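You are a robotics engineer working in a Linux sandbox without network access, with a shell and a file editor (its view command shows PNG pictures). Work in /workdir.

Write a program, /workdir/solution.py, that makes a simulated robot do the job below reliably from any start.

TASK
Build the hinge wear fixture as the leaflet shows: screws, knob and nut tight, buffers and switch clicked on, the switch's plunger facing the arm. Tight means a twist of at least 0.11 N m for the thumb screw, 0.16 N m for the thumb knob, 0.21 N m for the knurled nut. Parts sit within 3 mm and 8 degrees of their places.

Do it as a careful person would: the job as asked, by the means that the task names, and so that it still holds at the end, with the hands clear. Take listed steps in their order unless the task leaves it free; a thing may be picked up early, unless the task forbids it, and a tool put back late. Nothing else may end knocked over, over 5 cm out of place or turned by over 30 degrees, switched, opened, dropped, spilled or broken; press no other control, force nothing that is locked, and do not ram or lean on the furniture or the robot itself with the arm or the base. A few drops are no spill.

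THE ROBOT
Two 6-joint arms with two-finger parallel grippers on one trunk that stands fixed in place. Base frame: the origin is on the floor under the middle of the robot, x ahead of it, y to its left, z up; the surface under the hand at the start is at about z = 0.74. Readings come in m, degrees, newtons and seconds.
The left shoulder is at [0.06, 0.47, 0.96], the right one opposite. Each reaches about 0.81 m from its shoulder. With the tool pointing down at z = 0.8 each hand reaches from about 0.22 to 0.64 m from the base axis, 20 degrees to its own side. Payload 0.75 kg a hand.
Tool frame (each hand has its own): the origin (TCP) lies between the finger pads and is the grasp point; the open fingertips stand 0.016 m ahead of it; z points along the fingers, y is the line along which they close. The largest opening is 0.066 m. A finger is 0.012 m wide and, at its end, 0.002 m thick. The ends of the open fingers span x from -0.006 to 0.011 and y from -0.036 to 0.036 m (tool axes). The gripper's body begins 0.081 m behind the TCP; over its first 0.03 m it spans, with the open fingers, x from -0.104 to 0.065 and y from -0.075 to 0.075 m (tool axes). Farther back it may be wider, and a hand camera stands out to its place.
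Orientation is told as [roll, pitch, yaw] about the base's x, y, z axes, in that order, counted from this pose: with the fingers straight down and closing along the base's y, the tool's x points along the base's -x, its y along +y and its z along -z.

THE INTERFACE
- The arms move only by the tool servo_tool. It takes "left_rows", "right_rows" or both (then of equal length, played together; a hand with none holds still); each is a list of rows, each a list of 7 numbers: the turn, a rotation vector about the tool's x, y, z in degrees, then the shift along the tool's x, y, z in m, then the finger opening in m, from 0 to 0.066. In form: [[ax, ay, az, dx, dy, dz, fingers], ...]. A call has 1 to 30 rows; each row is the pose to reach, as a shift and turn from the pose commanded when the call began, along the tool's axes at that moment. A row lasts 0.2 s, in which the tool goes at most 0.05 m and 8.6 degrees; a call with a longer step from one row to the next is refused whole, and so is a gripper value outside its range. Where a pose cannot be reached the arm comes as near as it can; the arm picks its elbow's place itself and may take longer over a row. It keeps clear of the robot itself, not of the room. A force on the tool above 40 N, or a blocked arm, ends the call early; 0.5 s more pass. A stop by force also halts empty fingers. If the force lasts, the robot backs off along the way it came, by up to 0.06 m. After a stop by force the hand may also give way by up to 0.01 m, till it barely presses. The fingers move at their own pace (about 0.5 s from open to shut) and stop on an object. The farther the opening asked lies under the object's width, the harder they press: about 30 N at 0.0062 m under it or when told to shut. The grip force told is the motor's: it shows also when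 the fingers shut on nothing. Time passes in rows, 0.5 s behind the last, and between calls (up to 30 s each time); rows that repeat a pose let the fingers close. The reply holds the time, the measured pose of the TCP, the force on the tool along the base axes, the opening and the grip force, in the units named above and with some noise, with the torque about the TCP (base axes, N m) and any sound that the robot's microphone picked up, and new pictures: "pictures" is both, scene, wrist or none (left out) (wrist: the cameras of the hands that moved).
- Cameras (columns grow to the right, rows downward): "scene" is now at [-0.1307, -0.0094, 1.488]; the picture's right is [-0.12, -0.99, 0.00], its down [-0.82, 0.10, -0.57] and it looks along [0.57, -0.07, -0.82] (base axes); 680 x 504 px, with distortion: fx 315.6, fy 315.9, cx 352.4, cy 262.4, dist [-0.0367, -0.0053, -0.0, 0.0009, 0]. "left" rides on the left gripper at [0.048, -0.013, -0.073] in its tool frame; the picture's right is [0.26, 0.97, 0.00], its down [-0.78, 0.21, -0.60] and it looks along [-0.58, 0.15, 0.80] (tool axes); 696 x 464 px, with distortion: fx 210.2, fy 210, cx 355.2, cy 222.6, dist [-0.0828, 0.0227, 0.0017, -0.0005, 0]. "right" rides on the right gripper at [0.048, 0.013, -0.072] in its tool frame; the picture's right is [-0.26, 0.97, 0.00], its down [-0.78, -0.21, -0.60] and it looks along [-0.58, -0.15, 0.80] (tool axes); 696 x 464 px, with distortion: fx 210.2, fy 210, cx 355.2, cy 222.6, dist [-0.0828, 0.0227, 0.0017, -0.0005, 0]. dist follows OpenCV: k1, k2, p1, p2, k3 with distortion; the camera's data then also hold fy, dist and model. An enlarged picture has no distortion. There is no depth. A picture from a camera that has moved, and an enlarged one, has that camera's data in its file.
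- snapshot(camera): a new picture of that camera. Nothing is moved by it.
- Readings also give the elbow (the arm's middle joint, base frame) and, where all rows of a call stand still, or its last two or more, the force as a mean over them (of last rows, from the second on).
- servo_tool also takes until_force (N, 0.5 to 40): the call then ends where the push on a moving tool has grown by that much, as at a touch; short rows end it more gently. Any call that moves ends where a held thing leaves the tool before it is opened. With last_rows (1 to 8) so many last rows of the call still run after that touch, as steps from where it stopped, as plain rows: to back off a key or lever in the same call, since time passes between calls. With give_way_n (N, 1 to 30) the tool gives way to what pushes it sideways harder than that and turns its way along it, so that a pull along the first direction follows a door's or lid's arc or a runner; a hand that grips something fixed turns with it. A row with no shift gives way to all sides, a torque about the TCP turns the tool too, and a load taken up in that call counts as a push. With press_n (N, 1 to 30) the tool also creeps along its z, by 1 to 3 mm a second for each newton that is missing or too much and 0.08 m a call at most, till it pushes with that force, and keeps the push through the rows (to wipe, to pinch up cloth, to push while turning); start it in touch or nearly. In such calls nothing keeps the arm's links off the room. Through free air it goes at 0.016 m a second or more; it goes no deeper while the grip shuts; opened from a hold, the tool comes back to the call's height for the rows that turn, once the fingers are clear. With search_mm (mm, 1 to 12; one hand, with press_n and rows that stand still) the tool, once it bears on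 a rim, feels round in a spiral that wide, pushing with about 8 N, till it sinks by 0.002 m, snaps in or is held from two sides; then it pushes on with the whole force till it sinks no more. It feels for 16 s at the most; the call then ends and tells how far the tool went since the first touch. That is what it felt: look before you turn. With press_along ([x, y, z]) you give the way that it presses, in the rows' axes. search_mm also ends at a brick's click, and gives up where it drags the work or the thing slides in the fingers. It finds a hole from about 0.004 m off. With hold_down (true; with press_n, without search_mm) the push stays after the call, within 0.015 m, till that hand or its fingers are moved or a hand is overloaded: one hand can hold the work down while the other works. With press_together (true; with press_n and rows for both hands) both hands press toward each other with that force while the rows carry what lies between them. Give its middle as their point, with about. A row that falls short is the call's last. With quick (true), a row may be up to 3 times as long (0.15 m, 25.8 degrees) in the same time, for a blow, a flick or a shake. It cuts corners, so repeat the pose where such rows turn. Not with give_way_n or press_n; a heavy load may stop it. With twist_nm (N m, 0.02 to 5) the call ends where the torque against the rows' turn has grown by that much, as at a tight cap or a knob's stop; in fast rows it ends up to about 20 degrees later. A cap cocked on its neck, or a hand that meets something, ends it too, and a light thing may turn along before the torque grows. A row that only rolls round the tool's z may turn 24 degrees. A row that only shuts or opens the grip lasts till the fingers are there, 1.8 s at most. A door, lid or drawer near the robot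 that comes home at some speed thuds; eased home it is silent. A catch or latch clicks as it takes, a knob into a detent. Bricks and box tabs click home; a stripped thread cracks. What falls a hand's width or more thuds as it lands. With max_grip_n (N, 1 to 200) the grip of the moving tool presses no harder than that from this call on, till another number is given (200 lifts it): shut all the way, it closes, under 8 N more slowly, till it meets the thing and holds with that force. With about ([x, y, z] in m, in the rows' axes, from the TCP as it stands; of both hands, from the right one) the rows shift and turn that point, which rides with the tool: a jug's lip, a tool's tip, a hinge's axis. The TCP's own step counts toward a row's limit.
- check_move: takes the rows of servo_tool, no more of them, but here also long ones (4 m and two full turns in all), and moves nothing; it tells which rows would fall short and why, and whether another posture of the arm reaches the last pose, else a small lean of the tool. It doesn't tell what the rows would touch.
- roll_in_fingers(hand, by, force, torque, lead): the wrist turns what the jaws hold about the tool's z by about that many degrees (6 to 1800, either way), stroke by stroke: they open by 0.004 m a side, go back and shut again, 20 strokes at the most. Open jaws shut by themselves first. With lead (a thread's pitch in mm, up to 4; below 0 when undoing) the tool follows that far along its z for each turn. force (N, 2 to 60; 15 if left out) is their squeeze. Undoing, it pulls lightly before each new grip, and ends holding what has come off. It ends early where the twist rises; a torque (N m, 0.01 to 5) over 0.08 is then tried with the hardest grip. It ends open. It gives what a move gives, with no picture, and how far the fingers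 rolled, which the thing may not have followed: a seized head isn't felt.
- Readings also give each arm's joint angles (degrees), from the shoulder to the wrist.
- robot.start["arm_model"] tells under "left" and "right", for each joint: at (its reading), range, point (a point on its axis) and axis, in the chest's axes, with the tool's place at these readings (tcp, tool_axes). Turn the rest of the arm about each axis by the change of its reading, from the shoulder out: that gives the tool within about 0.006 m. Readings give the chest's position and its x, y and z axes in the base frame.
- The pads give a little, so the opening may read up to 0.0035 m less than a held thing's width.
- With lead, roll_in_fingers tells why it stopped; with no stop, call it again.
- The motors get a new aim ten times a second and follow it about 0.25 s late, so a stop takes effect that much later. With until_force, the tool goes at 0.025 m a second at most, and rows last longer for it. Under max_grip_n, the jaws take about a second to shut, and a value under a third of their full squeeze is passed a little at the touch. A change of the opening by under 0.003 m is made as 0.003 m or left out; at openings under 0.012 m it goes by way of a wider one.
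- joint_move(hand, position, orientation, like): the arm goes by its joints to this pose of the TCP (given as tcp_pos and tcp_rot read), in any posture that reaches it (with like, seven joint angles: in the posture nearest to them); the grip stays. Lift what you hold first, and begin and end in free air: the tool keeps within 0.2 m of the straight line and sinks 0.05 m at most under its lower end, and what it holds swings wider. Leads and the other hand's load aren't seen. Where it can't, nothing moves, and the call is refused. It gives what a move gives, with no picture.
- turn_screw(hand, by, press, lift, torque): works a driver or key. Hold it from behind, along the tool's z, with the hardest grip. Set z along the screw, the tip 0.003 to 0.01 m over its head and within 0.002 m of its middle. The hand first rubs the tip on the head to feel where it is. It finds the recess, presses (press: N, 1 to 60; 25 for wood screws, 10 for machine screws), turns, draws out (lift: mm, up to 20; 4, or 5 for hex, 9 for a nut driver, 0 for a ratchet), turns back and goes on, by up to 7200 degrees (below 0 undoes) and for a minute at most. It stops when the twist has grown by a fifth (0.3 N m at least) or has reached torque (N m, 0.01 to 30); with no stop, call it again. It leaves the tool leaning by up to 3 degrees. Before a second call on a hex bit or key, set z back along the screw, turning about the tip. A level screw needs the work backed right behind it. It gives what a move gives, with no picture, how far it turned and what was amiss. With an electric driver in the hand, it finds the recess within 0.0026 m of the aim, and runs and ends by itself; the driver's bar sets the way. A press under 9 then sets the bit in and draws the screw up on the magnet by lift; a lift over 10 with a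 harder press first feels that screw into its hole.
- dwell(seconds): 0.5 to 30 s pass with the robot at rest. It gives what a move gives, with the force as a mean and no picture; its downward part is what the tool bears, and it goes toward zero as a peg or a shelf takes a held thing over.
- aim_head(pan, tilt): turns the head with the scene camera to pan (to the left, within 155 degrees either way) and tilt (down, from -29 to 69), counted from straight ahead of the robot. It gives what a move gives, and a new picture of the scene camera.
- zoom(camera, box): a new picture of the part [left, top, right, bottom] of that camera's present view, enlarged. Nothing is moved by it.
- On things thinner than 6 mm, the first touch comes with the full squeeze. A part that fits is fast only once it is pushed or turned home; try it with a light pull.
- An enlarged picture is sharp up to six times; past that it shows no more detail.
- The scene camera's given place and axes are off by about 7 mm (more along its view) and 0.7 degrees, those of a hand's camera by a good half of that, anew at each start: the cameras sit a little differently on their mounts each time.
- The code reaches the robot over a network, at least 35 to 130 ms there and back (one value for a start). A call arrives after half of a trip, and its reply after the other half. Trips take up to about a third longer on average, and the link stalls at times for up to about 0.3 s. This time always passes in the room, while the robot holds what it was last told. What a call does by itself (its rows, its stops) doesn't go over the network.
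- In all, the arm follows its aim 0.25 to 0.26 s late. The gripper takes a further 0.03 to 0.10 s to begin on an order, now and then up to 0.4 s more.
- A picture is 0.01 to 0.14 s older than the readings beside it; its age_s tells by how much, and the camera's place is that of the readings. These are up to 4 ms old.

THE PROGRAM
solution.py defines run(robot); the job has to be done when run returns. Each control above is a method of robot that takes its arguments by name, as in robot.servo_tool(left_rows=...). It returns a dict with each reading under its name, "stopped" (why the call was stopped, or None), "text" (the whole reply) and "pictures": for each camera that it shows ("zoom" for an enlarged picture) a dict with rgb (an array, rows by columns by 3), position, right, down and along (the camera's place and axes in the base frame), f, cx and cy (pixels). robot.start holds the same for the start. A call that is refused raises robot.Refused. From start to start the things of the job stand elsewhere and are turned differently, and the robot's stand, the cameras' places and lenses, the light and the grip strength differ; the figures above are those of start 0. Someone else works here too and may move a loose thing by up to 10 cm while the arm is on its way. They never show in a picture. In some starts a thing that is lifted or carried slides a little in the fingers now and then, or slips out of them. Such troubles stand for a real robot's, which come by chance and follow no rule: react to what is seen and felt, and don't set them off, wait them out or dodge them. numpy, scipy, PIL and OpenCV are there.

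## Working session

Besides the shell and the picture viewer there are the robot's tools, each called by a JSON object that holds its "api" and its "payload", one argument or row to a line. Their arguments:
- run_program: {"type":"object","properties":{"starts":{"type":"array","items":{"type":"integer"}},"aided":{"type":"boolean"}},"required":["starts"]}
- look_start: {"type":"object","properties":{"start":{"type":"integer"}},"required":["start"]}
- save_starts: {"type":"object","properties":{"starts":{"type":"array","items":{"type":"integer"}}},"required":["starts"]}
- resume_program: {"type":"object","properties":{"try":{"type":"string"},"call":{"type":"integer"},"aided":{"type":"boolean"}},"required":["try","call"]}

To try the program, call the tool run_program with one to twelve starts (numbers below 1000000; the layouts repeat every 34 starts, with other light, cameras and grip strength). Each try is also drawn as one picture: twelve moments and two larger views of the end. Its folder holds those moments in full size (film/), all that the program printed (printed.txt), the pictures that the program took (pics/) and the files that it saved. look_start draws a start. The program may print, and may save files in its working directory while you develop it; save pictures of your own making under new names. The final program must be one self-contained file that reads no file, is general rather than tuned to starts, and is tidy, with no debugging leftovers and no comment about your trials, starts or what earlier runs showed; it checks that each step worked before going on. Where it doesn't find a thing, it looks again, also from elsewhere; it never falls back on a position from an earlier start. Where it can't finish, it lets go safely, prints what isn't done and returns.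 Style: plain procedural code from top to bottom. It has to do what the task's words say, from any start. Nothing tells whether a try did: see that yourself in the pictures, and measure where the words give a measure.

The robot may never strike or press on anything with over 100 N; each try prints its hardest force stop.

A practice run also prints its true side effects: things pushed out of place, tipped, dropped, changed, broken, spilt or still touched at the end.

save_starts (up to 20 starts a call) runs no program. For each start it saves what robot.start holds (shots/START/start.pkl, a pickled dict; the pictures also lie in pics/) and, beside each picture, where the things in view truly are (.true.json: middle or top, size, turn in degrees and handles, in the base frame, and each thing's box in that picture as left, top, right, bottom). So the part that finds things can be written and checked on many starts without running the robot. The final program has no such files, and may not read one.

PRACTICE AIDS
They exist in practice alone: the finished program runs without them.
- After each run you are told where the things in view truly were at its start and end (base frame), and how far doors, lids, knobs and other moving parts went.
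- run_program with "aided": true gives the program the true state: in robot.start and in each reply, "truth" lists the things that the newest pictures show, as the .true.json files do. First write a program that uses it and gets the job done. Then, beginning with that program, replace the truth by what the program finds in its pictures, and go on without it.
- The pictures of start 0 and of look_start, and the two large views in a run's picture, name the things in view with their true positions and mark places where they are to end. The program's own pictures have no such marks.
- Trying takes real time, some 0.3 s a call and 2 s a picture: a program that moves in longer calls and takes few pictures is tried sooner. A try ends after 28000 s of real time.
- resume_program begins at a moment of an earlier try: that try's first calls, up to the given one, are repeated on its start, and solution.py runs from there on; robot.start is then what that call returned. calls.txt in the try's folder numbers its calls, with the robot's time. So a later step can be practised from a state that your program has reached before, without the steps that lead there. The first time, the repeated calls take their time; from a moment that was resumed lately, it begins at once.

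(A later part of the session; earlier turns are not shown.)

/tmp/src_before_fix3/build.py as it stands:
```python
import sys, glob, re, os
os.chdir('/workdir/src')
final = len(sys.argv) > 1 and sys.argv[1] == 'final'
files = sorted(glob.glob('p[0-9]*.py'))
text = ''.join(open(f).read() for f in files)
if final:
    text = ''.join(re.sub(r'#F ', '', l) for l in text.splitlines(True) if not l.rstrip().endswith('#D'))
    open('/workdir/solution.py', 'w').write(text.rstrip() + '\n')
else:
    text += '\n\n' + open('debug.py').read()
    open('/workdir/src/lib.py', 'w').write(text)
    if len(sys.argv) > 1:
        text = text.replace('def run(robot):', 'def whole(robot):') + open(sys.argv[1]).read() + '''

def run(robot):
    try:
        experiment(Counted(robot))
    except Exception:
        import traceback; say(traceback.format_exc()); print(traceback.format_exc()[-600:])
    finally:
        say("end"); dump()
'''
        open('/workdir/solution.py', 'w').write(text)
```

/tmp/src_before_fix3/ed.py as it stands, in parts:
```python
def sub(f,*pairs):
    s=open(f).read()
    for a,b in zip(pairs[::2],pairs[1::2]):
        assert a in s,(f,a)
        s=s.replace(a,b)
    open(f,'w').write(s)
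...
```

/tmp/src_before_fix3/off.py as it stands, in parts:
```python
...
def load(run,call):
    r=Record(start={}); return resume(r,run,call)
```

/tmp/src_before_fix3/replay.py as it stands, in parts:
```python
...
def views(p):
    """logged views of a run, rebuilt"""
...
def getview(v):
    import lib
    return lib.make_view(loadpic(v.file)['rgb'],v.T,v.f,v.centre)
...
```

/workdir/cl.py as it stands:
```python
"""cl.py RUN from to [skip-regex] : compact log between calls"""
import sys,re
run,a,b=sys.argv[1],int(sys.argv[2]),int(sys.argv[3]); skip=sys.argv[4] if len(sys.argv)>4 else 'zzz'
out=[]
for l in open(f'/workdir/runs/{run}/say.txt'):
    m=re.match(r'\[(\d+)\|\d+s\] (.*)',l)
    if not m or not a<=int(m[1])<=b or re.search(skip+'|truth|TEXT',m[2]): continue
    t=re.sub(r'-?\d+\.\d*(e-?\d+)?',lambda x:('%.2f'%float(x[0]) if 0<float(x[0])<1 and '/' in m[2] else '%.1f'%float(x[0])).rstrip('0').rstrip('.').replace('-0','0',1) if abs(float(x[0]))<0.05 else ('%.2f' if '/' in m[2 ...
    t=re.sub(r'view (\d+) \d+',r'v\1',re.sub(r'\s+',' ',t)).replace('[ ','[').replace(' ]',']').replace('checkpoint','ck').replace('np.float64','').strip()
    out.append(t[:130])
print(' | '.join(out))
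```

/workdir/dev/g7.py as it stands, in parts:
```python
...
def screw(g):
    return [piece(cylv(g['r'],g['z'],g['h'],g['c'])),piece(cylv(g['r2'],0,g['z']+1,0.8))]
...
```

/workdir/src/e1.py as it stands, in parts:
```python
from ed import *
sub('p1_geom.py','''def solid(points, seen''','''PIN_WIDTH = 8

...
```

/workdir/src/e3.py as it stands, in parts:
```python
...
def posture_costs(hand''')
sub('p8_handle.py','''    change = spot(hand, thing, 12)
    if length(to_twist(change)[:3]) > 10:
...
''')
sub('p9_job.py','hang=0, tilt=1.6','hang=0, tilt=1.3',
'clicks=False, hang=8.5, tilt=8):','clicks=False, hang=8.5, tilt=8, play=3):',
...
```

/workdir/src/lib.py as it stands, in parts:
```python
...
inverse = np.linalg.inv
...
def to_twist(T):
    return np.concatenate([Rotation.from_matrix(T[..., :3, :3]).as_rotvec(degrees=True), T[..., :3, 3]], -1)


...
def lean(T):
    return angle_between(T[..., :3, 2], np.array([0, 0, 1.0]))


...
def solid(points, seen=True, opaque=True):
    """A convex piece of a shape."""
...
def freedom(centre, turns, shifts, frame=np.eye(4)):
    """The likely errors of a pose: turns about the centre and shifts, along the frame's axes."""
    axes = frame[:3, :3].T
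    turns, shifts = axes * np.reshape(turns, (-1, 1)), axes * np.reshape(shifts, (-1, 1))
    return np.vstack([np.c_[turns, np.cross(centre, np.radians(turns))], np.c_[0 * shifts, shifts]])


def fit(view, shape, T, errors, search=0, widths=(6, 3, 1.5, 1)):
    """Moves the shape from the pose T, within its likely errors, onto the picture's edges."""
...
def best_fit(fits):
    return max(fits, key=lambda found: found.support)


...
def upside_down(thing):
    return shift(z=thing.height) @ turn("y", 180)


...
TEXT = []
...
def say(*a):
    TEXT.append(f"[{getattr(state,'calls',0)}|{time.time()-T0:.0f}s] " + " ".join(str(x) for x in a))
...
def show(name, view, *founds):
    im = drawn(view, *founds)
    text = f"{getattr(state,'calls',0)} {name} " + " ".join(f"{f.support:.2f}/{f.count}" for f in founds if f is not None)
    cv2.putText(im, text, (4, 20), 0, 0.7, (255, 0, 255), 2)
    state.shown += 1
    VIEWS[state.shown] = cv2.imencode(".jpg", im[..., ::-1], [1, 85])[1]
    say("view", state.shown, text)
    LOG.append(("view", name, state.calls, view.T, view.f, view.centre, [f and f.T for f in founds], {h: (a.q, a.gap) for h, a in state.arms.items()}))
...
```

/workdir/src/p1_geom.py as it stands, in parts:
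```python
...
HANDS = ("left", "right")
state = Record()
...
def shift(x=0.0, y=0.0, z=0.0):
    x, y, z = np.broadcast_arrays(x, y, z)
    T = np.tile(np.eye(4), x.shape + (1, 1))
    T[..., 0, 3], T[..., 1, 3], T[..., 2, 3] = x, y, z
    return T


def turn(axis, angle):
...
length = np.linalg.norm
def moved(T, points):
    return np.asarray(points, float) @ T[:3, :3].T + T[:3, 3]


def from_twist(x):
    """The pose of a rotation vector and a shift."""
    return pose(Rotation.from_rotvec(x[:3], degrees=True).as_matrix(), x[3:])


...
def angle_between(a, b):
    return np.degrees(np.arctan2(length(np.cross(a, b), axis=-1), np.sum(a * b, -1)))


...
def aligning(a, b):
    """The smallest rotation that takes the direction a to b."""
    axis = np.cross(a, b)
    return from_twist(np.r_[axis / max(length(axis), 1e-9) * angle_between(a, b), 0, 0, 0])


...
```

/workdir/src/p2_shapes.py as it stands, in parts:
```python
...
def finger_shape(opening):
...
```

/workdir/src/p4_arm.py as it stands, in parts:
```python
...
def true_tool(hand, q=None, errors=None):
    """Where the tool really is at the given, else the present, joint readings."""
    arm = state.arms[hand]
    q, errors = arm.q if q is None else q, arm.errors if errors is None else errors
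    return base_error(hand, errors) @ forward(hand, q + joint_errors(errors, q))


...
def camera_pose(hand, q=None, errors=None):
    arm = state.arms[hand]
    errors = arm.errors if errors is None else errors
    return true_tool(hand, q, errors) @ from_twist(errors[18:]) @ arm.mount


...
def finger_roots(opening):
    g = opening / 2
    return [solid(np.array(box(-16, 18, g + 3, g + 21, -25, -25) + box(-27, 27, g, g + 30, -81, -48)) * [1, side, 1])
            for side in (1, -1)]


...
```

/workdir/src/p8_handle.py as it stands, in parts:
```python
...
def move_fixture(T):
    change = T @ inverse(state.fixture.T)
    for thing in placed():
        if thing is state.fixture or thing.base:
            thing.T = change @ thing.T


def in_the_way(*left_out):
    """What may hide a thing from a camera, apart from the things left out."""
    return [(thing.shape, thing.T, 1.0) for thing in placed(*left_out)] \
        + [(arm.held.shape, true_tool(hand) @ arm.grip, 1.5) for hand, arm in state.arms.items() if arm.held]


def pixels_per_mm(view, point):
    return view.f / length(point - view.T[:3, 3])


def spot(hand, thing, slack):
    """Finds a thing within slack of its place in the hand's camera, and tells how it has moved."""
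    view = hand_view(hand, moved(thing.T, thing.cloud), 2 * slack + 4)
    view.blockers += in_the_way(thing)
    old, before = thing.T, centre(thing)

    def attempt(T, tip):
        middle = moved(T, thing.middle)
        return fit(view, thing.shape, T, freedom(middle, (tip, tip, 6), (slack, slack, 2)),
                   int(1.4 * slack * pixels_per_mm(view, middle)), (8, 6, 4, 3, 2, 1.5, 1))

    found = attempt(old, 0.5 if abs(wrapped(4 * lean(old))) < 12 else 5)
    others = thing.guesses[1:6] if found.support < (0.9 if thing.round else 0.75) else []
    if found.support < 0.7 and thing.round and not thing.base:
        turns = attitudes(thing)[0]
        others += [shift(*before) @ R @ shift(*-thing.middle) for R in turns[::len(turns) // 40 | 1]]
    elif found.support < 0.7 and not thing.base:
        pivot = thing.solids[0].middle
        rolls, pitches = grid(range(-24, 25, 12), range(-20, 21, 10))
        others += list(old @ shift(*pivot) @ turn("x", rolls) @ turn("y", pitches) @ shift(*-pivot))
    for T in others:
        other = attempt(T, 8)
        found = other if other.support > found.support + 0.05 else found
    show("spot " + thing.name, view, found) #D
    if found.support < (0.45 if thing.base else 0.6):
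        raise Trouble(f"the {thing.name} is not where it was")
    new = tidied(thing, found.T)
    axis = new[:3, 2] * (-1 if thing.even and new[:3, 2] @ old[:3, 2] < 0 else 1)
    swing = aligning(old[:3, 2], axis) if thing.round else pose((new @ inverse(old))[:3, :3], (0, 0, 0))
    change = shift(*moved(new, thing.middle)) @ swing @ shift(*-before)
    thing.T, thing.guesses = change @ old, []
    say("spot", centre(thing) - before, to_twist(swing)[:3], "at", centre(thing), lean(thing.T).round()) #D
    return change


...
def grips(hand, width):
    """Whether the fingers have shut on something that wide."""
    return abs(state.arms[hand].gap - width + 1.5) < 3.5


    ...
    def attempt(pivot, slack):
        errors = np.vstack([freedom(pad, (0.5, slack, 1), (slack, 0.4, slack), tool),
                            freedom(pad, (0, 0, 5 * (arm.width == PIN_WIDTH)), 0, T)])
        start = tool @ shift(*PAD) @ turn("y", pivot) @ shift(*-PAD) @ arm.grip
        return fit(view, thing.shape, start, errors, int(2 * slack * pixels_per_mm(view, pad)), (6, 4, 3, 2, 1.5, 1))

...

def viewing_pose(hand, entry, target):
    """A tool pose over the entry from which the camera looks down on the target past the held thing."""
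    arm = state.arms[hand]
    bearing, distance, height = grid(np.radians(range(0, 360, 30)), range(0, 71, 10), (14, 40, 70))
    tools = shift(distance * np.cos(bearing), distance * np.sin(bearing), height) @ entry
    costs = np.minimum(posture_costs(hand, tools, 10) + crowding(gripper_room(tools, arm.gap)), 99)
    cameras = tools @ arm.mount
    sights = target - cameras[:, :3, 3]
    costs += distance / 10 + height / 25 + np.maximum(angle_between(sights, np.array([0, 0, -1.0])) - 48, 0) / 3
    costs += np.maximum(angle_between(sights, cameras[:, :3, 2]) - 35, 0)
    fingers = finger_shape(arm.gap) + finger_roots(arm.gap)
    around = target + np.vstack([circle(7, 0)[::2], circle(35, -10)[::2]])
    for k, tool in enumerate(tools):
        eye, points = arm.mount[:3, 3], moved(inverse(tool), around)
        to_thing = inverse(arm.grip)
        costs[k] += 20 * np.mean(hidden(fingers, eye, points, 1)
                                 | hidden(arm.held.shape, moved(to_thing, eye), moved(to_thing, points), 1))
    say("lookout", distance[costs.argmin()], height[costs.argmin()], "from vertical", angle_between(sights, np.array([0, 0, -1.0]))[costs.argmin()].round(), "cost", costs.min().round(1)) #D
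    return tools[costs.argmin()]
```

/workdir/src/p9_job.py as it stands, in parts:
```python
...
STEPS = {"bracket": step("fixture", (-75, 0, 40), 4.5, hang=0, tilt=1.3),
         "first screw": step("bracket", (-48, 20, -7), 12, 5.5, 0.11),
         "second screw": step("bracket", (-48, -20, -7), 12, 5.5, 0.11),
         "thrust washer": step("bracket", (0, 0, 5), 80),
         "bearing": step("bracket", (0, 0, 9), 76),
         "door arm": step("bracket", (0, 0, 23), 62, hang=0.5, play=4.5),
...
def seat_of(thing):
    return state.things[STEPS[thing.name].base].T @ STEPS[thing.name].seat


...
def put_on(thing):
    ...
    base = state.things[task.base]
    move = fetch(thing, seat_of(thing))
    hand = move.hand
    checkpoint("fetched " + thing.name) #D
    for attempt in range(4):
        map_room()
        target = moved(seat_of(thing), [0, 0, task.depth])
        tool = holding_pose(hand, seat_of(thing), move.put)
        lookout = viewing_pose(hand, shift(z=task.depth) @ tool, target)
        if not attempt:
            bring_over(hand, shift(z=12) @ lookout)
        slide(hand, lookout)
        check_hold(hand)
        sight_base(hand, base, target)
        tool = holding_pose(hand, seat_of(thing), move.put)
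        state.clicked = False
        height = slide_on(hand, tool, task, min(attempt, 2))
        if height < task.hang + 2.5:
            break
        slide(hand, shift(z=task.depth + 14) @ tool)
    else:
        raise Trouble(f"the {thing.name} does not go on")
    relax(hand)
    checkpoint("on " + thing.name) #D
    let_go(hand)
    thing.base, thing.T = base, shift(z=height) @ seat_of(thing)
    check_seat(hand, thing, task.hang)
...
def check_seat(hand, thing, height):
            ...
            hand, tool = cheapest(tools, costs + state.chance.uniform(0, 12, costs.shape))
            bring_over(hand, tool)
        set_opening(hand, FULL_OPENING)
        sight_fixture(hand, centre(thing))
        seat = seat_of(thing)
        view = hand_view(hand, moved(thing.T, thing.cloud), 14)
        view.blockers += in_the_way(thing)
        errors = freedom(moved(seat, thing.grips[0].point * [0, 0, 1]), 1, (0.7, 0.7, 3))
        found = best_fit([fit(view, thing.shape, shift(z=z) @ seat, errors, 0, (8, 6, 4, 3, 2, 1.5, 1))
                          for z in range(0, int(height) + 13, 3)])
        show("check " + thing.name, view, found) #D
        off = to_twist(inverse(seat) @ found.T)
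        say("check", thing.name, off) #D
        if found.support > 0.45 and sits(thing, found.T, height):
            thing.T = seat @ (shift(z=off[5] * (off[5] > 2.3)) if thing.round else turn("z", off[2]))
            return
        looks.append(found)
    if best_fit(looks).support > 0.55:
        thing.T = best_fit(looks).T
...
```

View /tmp/m.png

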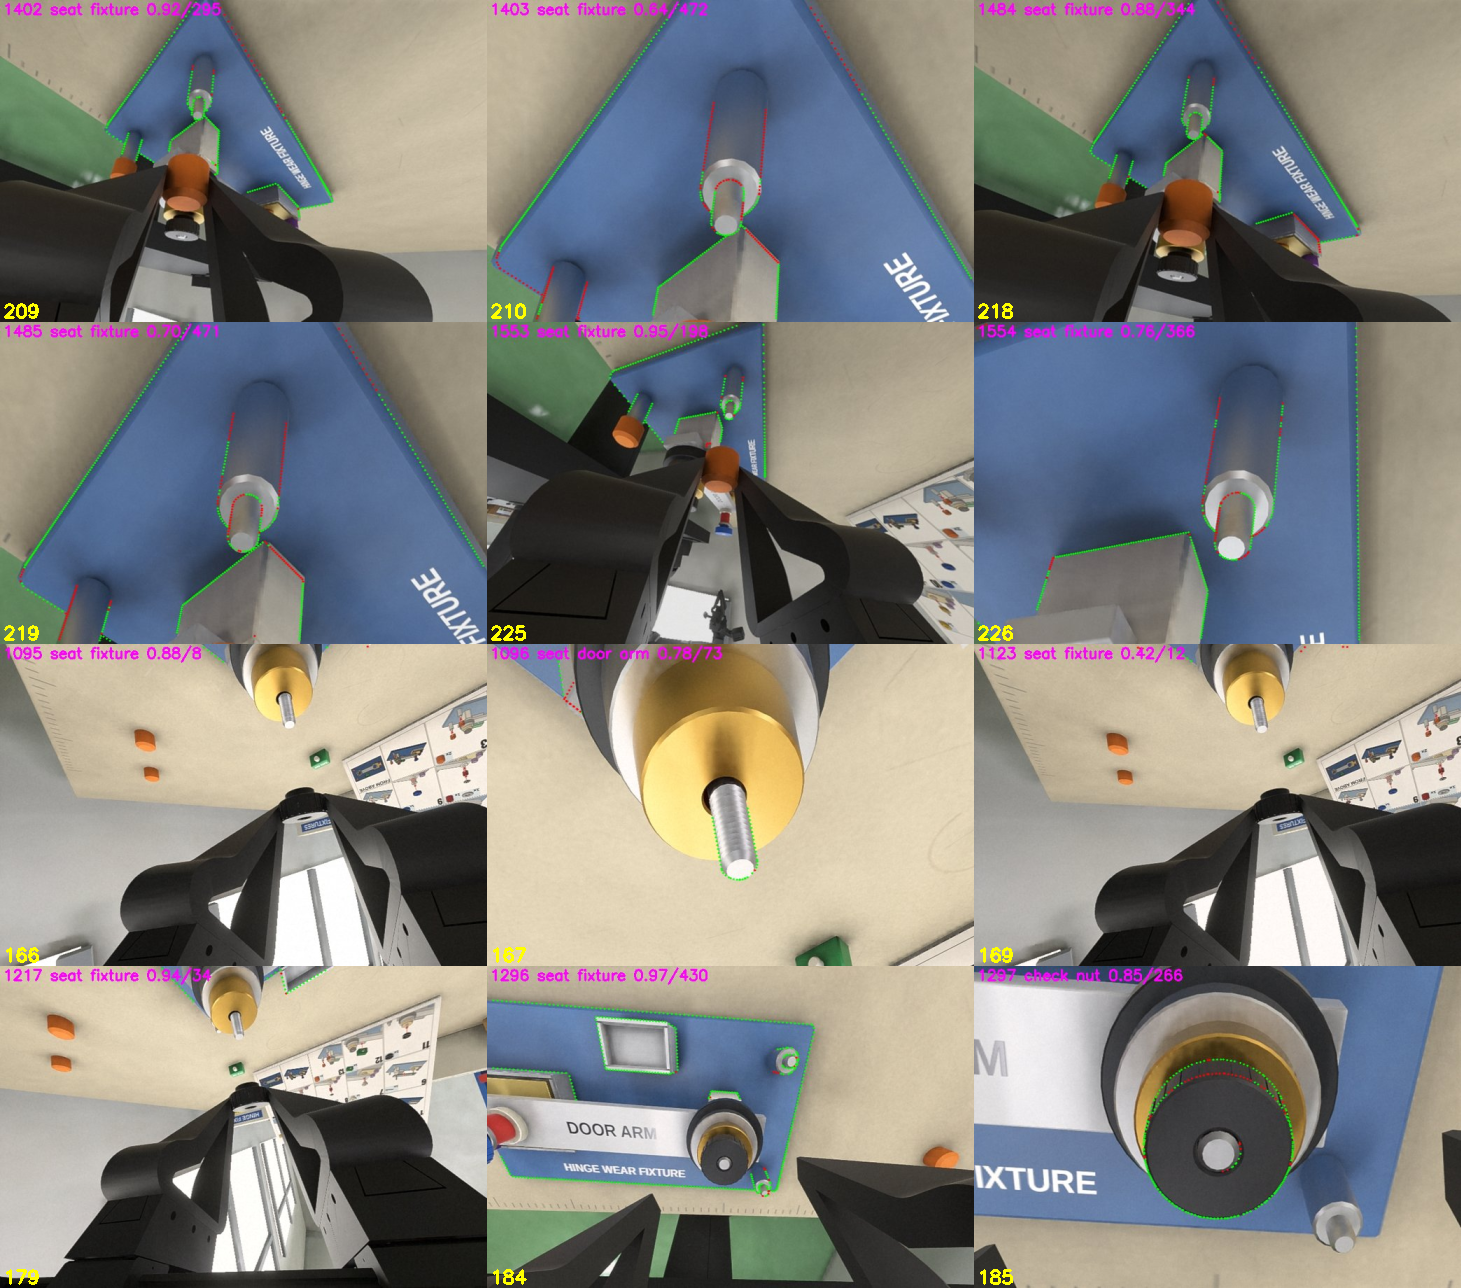

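```bash
cd /workdir; python cl.py 040_start46 225 330 'settle|stroke|   at' | head -c 3500; echo; grep -h "check .* screw 0\." runs/040_*/say.txt | sed 's/.*screw //; s/\/.*//' | sort | tr '\n' ' '; echo;  grep -h "spot .* screw 0\." runs/040_*/say.txt | sed 's/.*screw //; s/\/.*//' | sort | tr '\n' ' '; echo; cat odd.py
```

```text
view 43 table; missing [] weak [] odd [] | ck pulled 235 | goal [0 0 90.0 400.0 30.0 0] 0.6 now [0 0 89.8 403.7 35.0 0] 6.0 | goal [0 0 90.0 400.0 30.0 0] 0.6 now [0 0 89.8 403.7 35.0 0] 6.0 | route bracket left final tilt 15.0 15.0 grip [0 0 55.0] costs [0.2 0.1 0] | v44 spot bracket 0.97/519 | spot [1.3 -0.9 -0.1] [0 0 0.2] at [542.0 302.3 42.4] 0 | v45 spot bracket 0.99/623 | spot [0.1 0.2 -0.1] [0 0 0.1] at [542.1 302.5 42.3] 0 | v46 hold bracket 0.96/379 | hold gap 7.1 turn [-0.2 -0.9 1.0] shift [1.0 -0.4 -1.8] | ck fetched bracket 245 | lookout 50 14 from vertical 30.0 cost 6.8 | v47 hold bracket 0.99/372 | hold gap 7.1 turn [0 -0.1 0] shift [0.2 0 -0.2] | v48 seat fixture 1.00/213 | fixture [0 0.1 -0.1] [0 -0.1 0] | v49 seat fixture 0.99/244 | base [-0.1 0 0.4] strain 0.3 | down -0.5 [-0.7 1.2 -0.3] [-8.6, 11.4, 2.8] | ck on bracket 264 | v50 seat fixture 0.99/308 | fixture [0 0 -0.3] [-0.1 0 0.1] | v51 check bracket 0.90/611 | check bracket [0.1 -0.4 0.4 0.3 0.4 1.0] | ck put bracket 269 | ck mounted bracket 269 | route first screw left [386.0 520.0 9.5] tilt 15.0 0 grip [0 0 22.0] costs [1.8 0 11.2] | v52 spot first screw 0.13/205 | SETBACK the first screw is not where it was | ck setback 274 | view 53 table; missing [] weak [] odd [] | goal [0 0 90.0 400.0 30.0 0] 0.6 now [0 0 89.8 403.7 35.1 0] 6.0 | v54 seat fixture 0.96/453 | fixture [-1.4 -2.0 -1.3] [0 -0.1 0.1] | v55 check bracket 0.97/603 | check bracket [-0.5 -0.3 0.3 -0.2 0.3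 0.5] | v56 seat fixture 0.98/563 | fixture [0.3 0.8 0.6] [0 0 -0.1] | v57 check bracket 0.92/516 | check bracket [2.0 1.6 0 -1.3 1.9 4.1] | v58 seat fixture 0.99/508 | fixture [-0.3 -0.4 -0.3] [0 -0.1 0.1] | v59 check bracket 0.92/548 | check bracket [1.2 -0.3 0.3 -0.3 1.7 4.3] | v60 seat fixture 1.00/468 | fixture [-0.2 -1.2 -0.2] [0 -0.1 0] | v61 check bracket 0.94/465 | check bracket [0.5 0.1 0.4 -0.4 0 0.3] | route first screw left final tilt 40.0 50.0 grip [0 0 22.0] costs [3.0 2.1 0] | v62 spot first screw 0.95/135 | spot [1.5 -0.2 -0.3] [0.1 -0.1 2.5] at [473.9 299.5 9.7] 90.0 | v63 spot first screw 0.91/176 | spot [0 0.1 0] [0 0 -0.1] at [473.9 299.6 9.8] 90.0 | slipped? 0.8 0.8 | v64 hold first screw 0.77/110 | hold gap 17.5 turn [0.1 0.5 -0.2] shift [0.4 -0.2 -0.2] | ck fetched first screw 322 | lookout 0 40 from vertical 50.0 cost 4.2 | slipped? 0.8 0.8 | v65 hold first screw 0.84/109 | hold gap 17.5 turn [-0.1 0.1 0.4] shift [0 0 0.1] | v66 seat fixture 0.95/246 | fixture [1.6 2.1 0.9] [0.1 0.3 0.1] | v67 seat bracket 0.78/396 | base [-2.6 -0.1 2.3] strain 4.1

0.27 0.28 0.32 0.35 0.35 0.36 0.37 0.38 0.44 0.48 0.50 0.59 0.61 0.62 0.62 0.63 0.63 0.64 0.64 0.65 0.65 0.65 0.65 0.66 0.66 0.67 0.68 0.68 0.68 0.69 0.70 0.70 0.73 0.73 0.73 0.76 0.81 0.83 0.83 0.84 0.88 0.88 0.90 0.92 0.92 0.92 0.94 0.94 0.95 0.95 0.95 0.96 0.96 0.97 0.97 0.98 0.98 0.98 
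0.13 0.55 0.57 0.59 0.59 0.61 0.61 0.62 0.62 0.62 0.62 0.62 0.63 0.64 0.65 0.65 0.65 0.65 0.66 0.67 0.67 0.67 0.69 0.70 0.70 0.71 0.71 0.72 0.73 0.75 0.77 0.78 0.78 0.80 0.80 0.81 0.81 0.82 0.82 0.82 0.83 0.83 0.83 0.84 0.84 0.84 0.84 0.84 0.84 0.85 0.85 0.86 0.87 0.87 0.87 0.88 0.88 0.88 0.89 0.89 0.89 0.89 0.89 0.90 0.90 0.90 0.90 0.90 0.91 0.91 0.91 0.91 0.91 0.91 0.91 0.92 0.92 0.92 0.92 0.93 0.93 0.94 0.94 0.94 0.95 0.95 0.96 0.96 0.97 0.97 0.97 0.97 0.97 0.99 0.99 
"""odd.py RUN : oddities of all starts of a run"""
import sys,re,glob,numpy as np
for d in sorted(glob.glob(f'/workdir/runs/{sys.argv[1]}_*')):
    L=[l.rstrip() for l in open(d+'/say.txt')]; out=[]; last=0; downs=0; steps=[]; base=None
    for l in L:
        m=re.match(r'\[(\d+)\|\d+s\] (.*)',l)
        if not m: continue
        c,t=int(m[1]),m[2]; num=lambda s:[float(x) for x in re.findall(r'-?\d+\.?\d*(?:e-?\d+)?',s)]
        if t.startswith('SETBACK'): out.append(f'{c} SB '+t[8:48])
        elif t.startswith('STOPPED') and 'torque' not in t and 'left the tool' not in t: out.append(f'{c} STOP')
        elif t.startswith('checkpoint mounted'): steps.append(c-last); last=c
        elif re.match(r'view \d+ \d+ (check|hold|spot|seat fixture)',t):
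            s=float(re.search(r'(\d\.\d\d)/',t)[1])
            if s<(0.5 if 'hold' in t else 0.62): out.append(f'{c} v'+re.sub(r'view (\d+) \d+',r'\1',t))
        elif 'table; missing' in t and 'missing []' not in t: out.append(f'{c} '+t.split('; ')[1][:50])
        elif t.startswith('hold gap'):
            v=num(t)
            if max(map(abs,v[1:4]))>4 or max(map(abs,v[4:7]))>4: out.append(f'{c} slip {np.round(v[1:]).astype(int).tolist()}')
        elif t.startswith('lookout'): downs+=1
        elif t.startswith('checkpoint on'):
            if downs>1: out.append(f'{c} {downs} goes {t[14:-4]}')
            downs=0
        elif t.startswith('fixture ['):
            v=num(t)
            if np.hypot(*v[:2])>3: out.append(f'{c} fixture moved {np.round(v[:2]).tolist()}')
        elif t.startswith('press 36'): out.append(f'{c} press36')
    print(d.split('/')[-1],steps,'\n   ',' | '.join(out))
```

```bash
cd /workdir/src; cat ed.py off.py; sed -n 1,60p replay.py; ls ../runs/040_start37/pics | head -8; ls ../runs/040_start37/pics | wc -l; head -5 ../runs/040_start37/calls.txt; du -sh ../runs; df -h /workdir | tail -1
```

```text
def sub(f,*pairs):
    s=open(f).read()
    for a,b in zip(pairs[::2],pairs[1::2]):
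        assert a in s,(f,a)
        s=s.replace(a,b)
    open(f,'w').write(s)
def between(f,a,b,new):
    s=open(f).read(); i=s.index(a); j=s.index(b,i) if b else len(s); open(f,'w').write(s[:i]+new+s[j:])
from lib import *
def load(run,call):
    r=Record(start={}); return resume(r,run,call)
import pickle, glob, json, os, sys
import numpy as np
from PIL import Image
def loadpic(f):
    f=f[:-4]; d=json.load(open(f+'.json')); d={k:(np.array(v) if isinstance(v,list) else v) for k,v in d.items()}
    d['rgb']=np.array(Image.open(f+'.png').convert('RGB')); return d
def rundir(p): return sorted(glob.glob('/workdir/runs/'+p+'*'))[-1]
def views(p):
    """logged views of a run, rebuilt"""
    import lib
    d=rundir(p); L=pickle.load(open(d+'/log.pkl','rb')); out=[]
    fs=sorted(glob.glob(d+'/pics/*zoom.png'),key=lambda f:int(os.path.basename(f).split('_')[0]))
    Z=[int(x.split()[0]) for x in open(d+'/calls.txt') if x.split()[3:4]==['zoom']]
    for l in L:
        if l[0]=='view':
            c=fs[:len(fs)-sum(z>l[2] for z in Z)]
            out.append(lib.Record(name=l[1],call=l[2],file=c[-1],T=l[3],f=l[4],centre=l[5],found=l[6],arms=l[7]))
    return out
def getview(v):
    import lib
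    return lib.make_view(loadpic(v.file)['rgb'],v.T,v.f,v.centre)
def refine(items,model,P,keys,rounds=(3,2,1.5,1.2,1,1),prior=2.0):
    """items: list of [view,T,errors]"""
    import lib
    P=dict(P)
    for s in rounds:
        m=model(P); D=[]
        for k in keys:
            m2=model(dict(P,**{k:P[k]+0.01})); D.append([(b.points-a.points)/0.01 for a,b in zip(m,m2)])
        H=np.eye(len(keys))/prior**2; g=np.zeros(len(keys)); rs=[]; F=[]
        for it in items:
            f=lib.fit(it[0],m,it[1],it[2],0,(s*1.5,s)); F.append(f)
            if not f.count: continue
            k,ia,ib=f.raw[:,6:9].astype(int).T; fr=f.raw[:,9:10]; gg=f.edges.slopes@f.T[:3,:3]
            A=np.zeros((len(k),len(keys)))
            for j in range(len(keys)):
                for kk in np.unique(k):
                    q=k==kk; d=D[j][kk]; A[q,j]=((d[ia[q]]*(1-fr[q])+d[ib[q]]*fr[q])*gg[q]).sum(1)
            W=f.weights/(4*s*s); J=f.J
            Hp=(J*W[:,None]).T@J+np.eye(J.shape[1]); C=(A*W[:,None]).T@J
            H+=(A*W[:,None]).T@A-C@np.linalg.solve(Hp,C.T); g+=(A*W[:,None]).T@f.r; rs.append(f.r[f.weights>0.5])
        d=np.linalg.solve(H,g)
        for k,x in zip(keys,d): P[k]=round(float(P[k]+x),2)
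    sd=np.sqrt(np.diag(np.linalg.inv(H)))
    print('rms',np.concatenate(rs).std().round(3),' '.join(f'{k}={P[k]}({s:.2f})' for k,s in zip(keys,sd)))
    return P,F
000_left.json
000_left.png
000_right.json
000_right.png
000_scene.json
000_scene.png
006_scene.json
006_scene.png
606
1 0.9 s joint_move
2 6.7 s servo_tool
3 7.4 s joint_move
4 9.6 s servo_tool
5 10.7 s aim_head
9.9G	../runs
/dev/vda        252G   12G   70G  15% /
```

```bash
cd /workdir/src; cp -r /workdir/src /workdir/bak/src_040; cat > e4.py <<'E'
from ed import *
sub('p1_geom.py', '''    axis = np.cross(a, b)
    return from_twist(np.r_[axis / max(length(axis), 1e-9) * angle_between(a, b), 0, 0, 0])''',
'''    axis = np.cross(a, b) + [1e-9, 0, 0]
    return from_twist(np.r_[axis / length(axis) * angle_between(a, b), 0, 0, 0])''')
sub('p8_handle.py', '''    others = thing.guesses[1:6] if found.support < (0.9 if thing.round else 0.75) else []
''', '''    others = thing.guesses[1:6] if found.support < (0.9 if thing.round else 0.75) else []
    if found.support < 0.9 and thing.round and not thing.even and not thing.base:
        others += [found.T @ shift(z=2 * z) @ turn("y", 180) for z in (thing.middle[2], thing.solids[0].middle[2])]
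''')
sub('p9_job.py', '''        found = best_fit([fit(view, thing.shape, shift(z=z) @ seat, errors, 0, (8, 6, 4, 3, 2, 1.5, 1))
                          for z in range(0, int(height) + 13, 3)])
''', '''        found = None
        for way in [np.eye(4)] + [upside_down(thing)] * (thing.round and not thing.even):
            if not found or found.support < 0.85:
                other = best_fit([fit(view, thing.shape, shift(z=z) @ seat @ way, errors, 0, (8, 6, 4, 3, 2, 1.5, 1))
                                  for z in range(0, int(height) + 13, 3)])
                found = other if not found or other.support > found.support + 0.12 else found
''')
E
python e4.py; python build.py
cat > t.py <<'E'
import sys,glob,re
from off import *
import replay, lib
for run in sys.argv[1:]:
  for d in sorted(glob.glob(f'/workdir/runs/{run}*')):
    run1=d.split('/')[-1]
    cks=sorted(int(re.search(r'ck_(\d+)',f)[1]) for f in glob.glob(d+'/ck_*.pkl'))
    L=[l for l in open(d+'/say.txt')]
    out=[]
    for v in replay.views(run1):
        kind,_,name=v.name.partition(' ')
        if kind not in('spot','check') or not any(k in name for k in('screw','knob','nut','bush','buffer')): continue
        ck=[c for c in cks if c<=v.call][-1]
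        th=load(run1,ck); t=th[name]
        view=replay.getview(v)
        hand=min(HANDS,key=lambda h:length(camera_pose(h,v.arms[h][0])[:3,3]-v.T[:3,3]))
        for h in HANDS: state.arms[h].held=None
        q,gap=v.arms[hand]
        T=v.found[0]
        onseat=length((T-seat_of(t))[:2,3])<8 if th[STEPS[name].base].T is not None else False
        if kind=='spot' and onseat: continue
        if kind=='check':
            move_fixture(shift(*(T-seat_of(t))[:2,3])@state.fixture.T)
        view.blockers=[(finger_shape(gap)+finger_roots(gap),true_tool(hand,q),1.5)]+in_the_way(t)
        m=moved(T,t.middle)
        a=fit(view,t.shape,T,freedom(m,0.5,1),0,(1.5,1))
        if a.support>(0.9 if kind=='spot' else 0.85): continue
        if kind=='spot':
            b=best_fit([fit(view,t.shape,S,freedom(moved(S,t.middle),(8,8,6),(12,12,2)),int(1.4*12*pixels_per_mm(view,m)),(8,6,4,3,2,1.5,1)) for S in [T@shift(z=2*z)@turn('y',180) for z in (t.middle[2],t.solids[0].middle[2])]])
        else:
            seat=seat_of(t); errors = freedom(moved(seat, t.grips[0].point * [0, 0, 1]), 1, (0.7, 0.7, 3))
            b=best_fit([fit(view,t.shape,shift(z=z)@seat@upside_down(t),errors,0,(8,6,4,3,2,1.5,1)) for z in range(0,19,3)])
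        if b.support>a.support-0.05: out.append(f'{v.call} {v.name} {a.support:.2f}/{b.support:.2f}')
        else: out.append('.')
    print(run1,' '.join(out),flush=True)
E
time python t.py 040
```

```text
040_start34 . . . . . . . . . . . . . . . . . 1326 check second buffer 0.79/0.75
040_start35 . . . . . 1247 spot first buffer 0.78/0.75 1249 spot first buffer 0.76/0.76 .
040_start37 108 spot second buffer 0.00/0.00 . . . 370 spot second screw 0.73/0.78 372 spot second screw 0.70/0.75 398 check second screw 0.62/0.95 673 check second screw 0.37/0.90 678 check second screw 0.37/0.90 683 check second screw 0.52/0.90 991 check second screw 0.28/0.30 996 check second screw 0.30/0.87 1001 check second screw 0.26/0.84 1119 check second screw 0.40/0.80 1124 check second screw 0.32/0.90 1129 check second screw 0.31/0.88
040_start38 . . . . . . . . . .
040_start42 . . . . . . . . . .
040_start43 . . . . . . . . . . . . . 1238 spot second buffer 0.81/0.77 . .
040_start46 274 spot first screw 0.11/0.15 . . . . 511 spot second screw 0.76/0.71 . . . . . . . 1448 spot second buffer 0.81/0.76 .
040_start49 . . . . . . . . . . 1047 check first buffer 0.77/0.75 . 1089 check second buffer 0.78/0.76
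040_start50 . . . . . . . . 1431 spot second buffer 0.80/0.76 .
040_start51 . . . . . . . 1211 spot first buffer 0.79/0.76 1242 check first buffer 0.80/0.75 . .
040_start53 . . . . . . . . . . . . . .
040_start75 . . . 453 spot second screw 0.73/0.76 . . . . . .
real	1m19.072s
user	1m27.720s
sys	0m1.010s
```

```bash
cd /workdir; grep -h "spot .* screw 0\.[67]" runs/040_start{46,75}/say.txt | head; cat > src/t.py <<'E'
import sys,glob,re,pickle
from off import *
import replay, lib
items=[]
for run in sys.argv[1:]:
  for d in sorted(glob.glob(f'/workdir/runs/{run}*')):
    run1=d.split('/')[-1]
    cks=sorted(int(re.search(r'ck_(\d+)',f)[1]) for f in glob.glob(d+'/ck_*.pkl'))
    out=[]
    for v in replay.views(run1):
        kind,_,name=v.name.partition(' ')
        if kind!='spot' or 'screw' not in name or lean(v.found[0])<30: continue
        ck=[c for c in cks if c<=v.call][-1]
        th=load(run1,ck); t=th[name]
        view=replay.getview(v)
        hand=min(HANDS,key=lambda h:length(camera_pose(h,v.arms[h][0])[:3,3]-v.T[:3,3]))
        for h in HANDS: state.arms[h].held=None
        q,gap=v.arms[hand]
        T=v.found[0]
        bl=[(finger_shape(gap)+finger_roots(gap),true_tool(hand,q),1.5)]+in_the_way(t)
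        res=[]
        for S in (T,T@shift(z=40.9)@turn('y',180)):
            view.blockers=bl
            a=fit(view,t.shape,S,freedom(moved(S,t.middle),3,1),0,(3,2,1.5,1))
            view.blockers=bl+[(t.solids[:1],a.T,0.5)]
            b=fit(view,t.solids[1:],a.T,freedom(moved(S,t.middle),0.5,0.3),0,(2,1))
            eye=moved(inverse(a.T),view.T[:3,3])-[0,0,20]
            res.append(f'{a.support:.2f},{b.support:.2f}x{b.count}')
            if S is T: ang=90-angle_between(eye,np.array([0,0,1.])); sup=a.support
        if sup>0.55: out.append(f'{v.call}:{ang:.0f} '+'/'.join(res))
    print(run1,' | '.join(out),flush=True)
E
cd src; python t.py 040 039
```

```text
[353|1389s] view 70 353 spot first screw 0.65/193
[511|1712s] view 74 511 spot second screw 0.75/230
[538|1763s] view 78 538 spot second screw 0.77/216
[568|1817s] view 85 568 spot second screw 0.65/191
[339|1361s] view 66 339 spot first screw 0.63/207
[453|1640s] view 70 453 spot second screw 0.72/229
[507|1744s] view 81 507 spot second screw 0.67/203
040_start34 273:2 0.91,0.97x36/0.63,0.00x34 | 275:3 0.89,0.77x44/0.64,0.00x43 | 436:2 0.90,0.78x40/0.63,0.00x34 | 438:3 0.85,0.62x55/0.64,0.00x59
040_start35 324:22 0.92,0.68x25/0.56,0.12x49 | 326:26 0.93,0.69x29/0.51,0.12x64 | 344:4 0.94,0.94x34/0.60,0.12x43 | 346:4 0.81,0.70x44/0.57,0.18x57 | 516:43 0.92,1.00x19/0.48,0.00x80 | 518:50 0.82,1.00x9/0.42,0.02x63
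040_start37 230:2 0.88,0.89x35/0.61,0.00x34 | 232:2 0.83,0.64x58/0.62,0.00x44 | 370:41 0.74,0.00x19/0.75,0.45x74 | 372:48 0.71,0.00x12/0.72,0.53x64
040_start38 279:1 0.94,0.95x37/0.62,0.00x36 | 281:2 0.85,0.72x58/0.62,0.00x45 | 449:2 0.91,0.94x34/0.64,0.09x34 | 451:2 0.86,0.74x58/0.64,0.06x65
040_start42 325:1 0.87,0.70x33/0.62,0.00x35 | 327:1 0.81,0.51x61/0.63,0.00x44 | 476:4 0.87,0.80x41/0.62,0.00x38 | 478:3 0.83,0.56x45/0.62,0.00x65 | 500:1 0.91,0.82x49/0.63,0.00x34 | 502:2 0.85,0.66x58/0.61,0.00x45
040_start43 220:4 0.93,0.82x34/0.60,0.18x44 | 222:8 0.90,0.68x41/0.61,0.15x60 | 382:-1 0.85,0.62x48/0.62,0.00x34 | 384:-1 0.79,0.47x66/0.62,0.00x46
040_start46 315:10 0.90,0.83x12/0.34,0.10x42 | 317:11 0.79,0.71x14/0.32,0.11x56 | 509:-44 0.83,0.55x66/0.75,0.00x14 | 511:-51 0.73,0.58x65/0.70,0.00x0 | 536:48 0.89,1.00x13/0.45,0.00x69 | 538:56 0.79,0.00x0/0.42,0.02x62
040_start49 152:-4 0.82,0.57x49/0.66,0.06x33 | 154:-5 0.78,0.55x65/0.68,0.05x37 | 173:11 0.94,0.90x30/0.61,0.15x46 | 175:13 0.87,0.54x39/0.63,0.18x56 | 308:12 0.97,1.00x31/0.61,0.09x47 | 310:13 0.84,0.71x42/0.65,0.07x54
040_start50 99:20 0.97,0.96x24/0.59,0.14x49 | 101:25 0.95,0.90x29/0.51,0.11x61 | 120:5 0.87,0.85x34/0.58,0.09x43 | 122:4 0.91,0.88x43/0.59,0.00x58 | 226:9 0.99,1.00x33/0.61,0.18x44 | 228:9 0.90,0.80x40/0.58,0.16x55 | 365:10 0.99,1.00x32/0.60,0.07x44 | 368:8 0.97,1.00x32/0.58,0.11x47 | 370:9 0.93,0.87x39/0.59,0.07x54
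040_start51 231:4 0.94,0.89x37/0.61,0.00x37 | 233:3 0.82,0.56x48/0.66,0.00x58 | 379:2 0.90,0.89x35/0.61,0.00x36 | 381:3 0.78,0.46x48/0.65,0.00x58 | 399:10 0.94,0.94x33/0.59,0.12x51 | 401:11 0.89,0.62x42/0.64,0.15x55
040_start53 100:20 0.98,0.96x25/0.59,0.17x47 | 102:23 0.89,0.55x31/0.51,0.11x66 | 343:20 0.97,0.87x23/0.58,0.13x45 | 345:25 0.93,0.74x27/0.52,0.10x60 | 363:7 0.90,0.84x31/0.65,0.17x42 | 365:9 0.88,0.69x39/0.59,0.16x55 | 550:2 0.90,0.80x35/0.62,0.00x35 | 552:2 0.84,0.60x63/0.65,0.00x38
040_start75 299:42 0.95,1.00x20/0.49,0.01x77 | 301:48 0.82,1.00x11/0.40,0.01x67 | 451:-82 0.82,0.91x44/0.72,0.00x0 | 453:-81 0.74,0.92x61/0.75,0.00x0 | 475:-0 0.87,0.72x50/0.62,0.00x35 | 477:-0 0.83,0.54x67/0.63,0.00x45
039_start15 167:-1 0.83,0.60x50/0.60,0.03x35 | 169:-1 0.82,0.55x65/0.65,0.02x44 | 190:8 0.93,0.91x33/0.64,0.15x46 | 192:9 0.92,0.82x40/0.60,0.00x58 | 318:4 0.93,0.97x34/0.58,0.16x45 | 320:8 0.86,0.76x41/0.53,0.08x59
039_start35 292:22 0.93,0.72x25/0.55,0.13x47 | 294:26 0.93,0.71x28/0.51,0.08x63 | 312:6 0.91,0.86x35/0.58,0.16x45 | 314:7 0.90,0.70x40/0.56,0.18x60 | 446:43 0.91,1.00x20/0.48,0.01x79 | 448:51 0.81,1.00x8/0.43,0.00x64
039_start36 93:14 0.94,0.82x28/0.68,0.16x43 | 95:15 0.84,0.41x37/0.63,0.16x61 | 249:1 0.89,0.82x33/0.63,0.00x33 | 251:1 0.81,0.61x61/0.62,0.00x45 | 430:40 0.93,0.76x21/0.50,0.00x74 | 432:48 0.81,0.93x14/0.40,0.00x65
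039_start39 271:21 0.96,0.96x24/0.57,0.12x48 | 274:4 0.92,0.95x39/0.62,0.00x39 | 276:4 0.85,0.71x48/0.60,0.00x69 | 294:0 0.82,0.69x48/0.62,0.00x34 | 296:0 0.77,0.46x61/0.61,0.00x45 | 428:-17 0.81,0.43x42/0.76,0.00x22 | 430:-21 0.76,0.33x60/0.75,0.00x29 | 447:9 1.00,1.00x33/0.60,0.17x46 | 449:10 0.96,0.87x39/0.59,0.14x56
039_start40 147:-17 0.82,0.49x72/0.81,0.38x39 | 149:-20 0.76,0.35x63/0.76,0.03x33 | 258:9 0.96,0.85x34/0.54,0.17x46 | 260:10 0.87,0.62x40/0.60,0.16x58 | 398:40 0.97,1.00x22/0.49,0.01x75 | 400:46 0.86,1.00x14/0.42,0.02x65
039_start41 304:1 0.90,0.77x48/0.63,0.00x34 | 306:1 0.85,0.69x61/0.62,0.00x44 | 439:-85 0.82,0.92x53/0.66,0.00x0 | 441:-84 0.77,0.92x60/0.70,0.00x0 | 479:-82 0.84,0.93x46/0.74,0.00x0 | 481:-80 0.82,0.79x58/0.74,0.00x0 | 499:8 0.98,0.97x33/0.61,0.17x46 | 501:9 0.91,0.72x39/0.59,0.14x56
039_start44 284:20 0.97,1.00x24/0.58,0.11x45 | 286:23 0.91,0.61x28/0.51,0.11x63 | 304:1 0.86,0.75x44/0.62,0.00x34 | 306:0 0.83,0.62x60/0.62,0.00x43 | 447:20 0.98,0.96x23/0.61,0.15x46 | 449:23 0.92,0.66x29/0.52,0.16x64 | 467:8 0.97,0.97x31/0.61,0.17x47 | 469:9 0.92,0.78x40/0.54,0.16x57
039_start45 226:19 1.00,1.00x25/0.61,0.12x43 | 228:22 0.90,0.56x32/0.53,0.11x61 | 246:8 0.95,0.94x31/0.55,0.17x47 | 248:9 0.88,0.78x40/0.58,0.09x57 | 373:-20 0.80,0.44x43/0.72,0.00x24 | 375:-24 0.74,0.27x62/0.70,0.00x30 | 392:8 0.97,0.97x33/0.60,0.17x48 | 394:8 0.87,0.63x41/0.57,0.18x57
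039_start47 311:20 0.99,1.00x26/0.59,0.15x47 | 313:23 0.92,0.76x34/0.51,0.11x64 | 331:8 0.97,1.00x32/0.62,0.14x43 | 333:10 0.86,0.80x40/0.57,0.02x58 | 476:1 0.91,0.79x42/0.62,0.00x34 | 478:2 0.88,0.73x60/0.63,0.00x44
039_start48 225:-0 0.86,0.63x46/0.64,0.00x33 | 227:-0 0.77,0.44x66/0.61,0.00x46 | 383:-21 0.91,0.78x45/0.72,0.00x25 | 387:21 0.99,1.00x26/0.57,0.12x50 | 389:24 0.98,0.97x29/0.52,0.10x62 | 407:-0 0.85,0.67x49/0.62,0.00x34 | 409:-1 0.81,0.55x67/0.62,0.00x43
039_start52 260:4 0.89,0.87x38/0.61,0.00x36 | 262:4 0.85,0.68x44/0.64,0.00x50 | 378:-17 0.83,0.54x69/0.76,0.00x41 | 380:-19 0.82,0.60x65/0.78,0.00x33 | 399:11 0.95,0.90x30/0.60,0.06x47 | 401:13 0.87,0.69x36/0.62,0.12x59
039_start9 197:8 0.88,0.73x33/0.58,0.17x48 | 199:11 0.86,0.60x40/0.60,0.19x59 | 348:1 0.85,0.68x34/0.63,0.00x35 | 350:3 0.83,0.64x50/0.63,0.00x64
```

```bash
cd /workdir/src; cat > e4.py <<'E'
from ed import *
sub('p8_handle.py', '''    if found.support < 0.9 and thing.round and not thing.even and not thing.base:
        others += [found.T @ shift(z=2 * z) @ turn("y", 180) for z in (thing.middle[2], thing.solids[0].middle[2])]
''', '',
'''        found = other if other.support > found.support + 0.05 else found
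    show("spot "''', '''        found = other if other.support > found.support + 0.05 else found
    if not thing.stands and not thing.base:
        end_for_end = attempt(found.T @ shift(z=2 * thing.solids[0].middle[2]) @ turn("y", 180), 3)
        found = max(found, end_for_end, key=lambda way: way.support + shank_support(view, thing, way.T) / 2)
    show("spot "''',
'''def spot(hand, thing, slack):''', '''def shank_support(view, screw, T):
    """How well the screw's shank shows where the pose has it. Its head looks much the same from either end."""
    shape = [solid(screw.solids[0].points, seen=False), *screw.solids[1:]]
    return fit(view, shape, T, freedom(T[:3, 3], 0.5, 0.3), 0, (2, 1)).support


def spot(hand, thing, slack):''',
'''def viewing_pose(hand, entry, target):
    """A tool pose over the entry from which the camera looks down on the target past the held thing."""''',
'''def viewing_pose(hand, entry, target, variety):
    """A tool pose over the entry from which the camera looks down on the target past the held thing."""''',
'''    costs += np.maximum(angle_between(sights, cameras[:, :3, 2]) - 35, 0)
''', '''    costs += np.maximum(angle_between(sights, cameras[:, :3, 2]) - 35, 0) + state.chance.uniform(0, variety, len(tools))
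''')
sub('p9_job.py', '''lookout = viewing_pose(hand, shift(z=task.depth) @ tool, target)''', '''lookout = viewing_pose(hand, shift(z=task.depth) @ tool, target, 12 * (attempt % 2))''',
'''        if height < task.hang + 2.5:
            break''', '''        if height < task.hang + 2.5 + np.clip(task.depth - task.hang - 6, 0, attempt + 1):
            break''')
E
python e4.py; python build.py; cat > t.py <<'E'
import sys,glob,re,pickle
from off import *
import replay, lib
for run1,call in (('040_start37',370),('040_start37',372),('040_start75',453),('039_start40',147),('039_start45',375),('040_start46',538)):
    d='/workdir/runs/'+run1
    cks=sorted(int(re.search(r'ck_(\d+)',f)[1]) for f in glob.glob(d+'/ck_*.pkl'))
    v=[v for v in replay.views(run1) if v.call==call][0]
    th=load(run1,[c for c in cks if c<=v.call][-1]); t=th[v.name[5:]]
    view=replay.getview(v)
    hand=min(HANDS,key=lambda h:length(camera_pose(h,v.arms[h][0])[:3,3]-v.T[:3,3]))
    for h in HANDS: state.arms[h].held=None
    q,gap=v.arms[hand]; view.blockers=[(finger_shape(gap)+finger_roots(gap),true_tool(hand,q),1.5)]
    lib.hand_view=lambda *a: view
    t.T=v.found[0]; t.guesses=[]
    c=spot(hand,t,12); print(run1,call,to_twist(c)[:3],TEXT[-2:])
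E
python t.py
```

```text
040_start37 370 [   9.81 -118.97 -134.26] ['[367|0s] view 1 367 spot second screw 0.75/253', '[367|0s] spot [-12.83  -1.05   0.01] [   9.81 -118.97 -134.26] at [319.66 197.43  10.1 ] 90.0']
040_start37 372 [  -1.71   22.33 -178.17] ['[367|4s] view 1 367 spot second screw 0.73/221', '[367|4s] spot [-12.76  -1.05  -0.01] [  -1.71   22.33 -178.17] at [319.98 197.31  10.09] 90.0']
040_start75 453 [0.1  0.39 0.  ] ['[446|4s] view 1 446 spot second screw 0.72/229', '[446|4s] spot [ 0.02 -0.02  0.06] [0.1  0.39 0.  ] at [312.55 375.61  12.65] 180.0']
039_start40 147 [-0.05  0.04 -0.  ] ['[144|4s] view 1 144 spot first screw 0.83/238', '[144|4s] spot [-0.  0.  0.] [-0.05  0.04 -0.  ] at [338.16 157.95   9.99] 90.0']
039_start45 375 [-0.01  0.04 -0.02] ['[370|5s] view 1 370 spot second screw 0.74/207', '[370|5s] spot [ 0.  0. -0.] [-0.01  0.04 -0.02] at [369.02 463.9    9.79] 90.0']
040_start46 538 [ 0.03  0.   -0.02] ['[504|5s] view 1 504 spot second screw 0.78/216', '[504|5s] spot [ 0.   -0.01  0.01] [ 0.03  0.   -0.02] at [518.92   1.13   9.48] 90.0']
```

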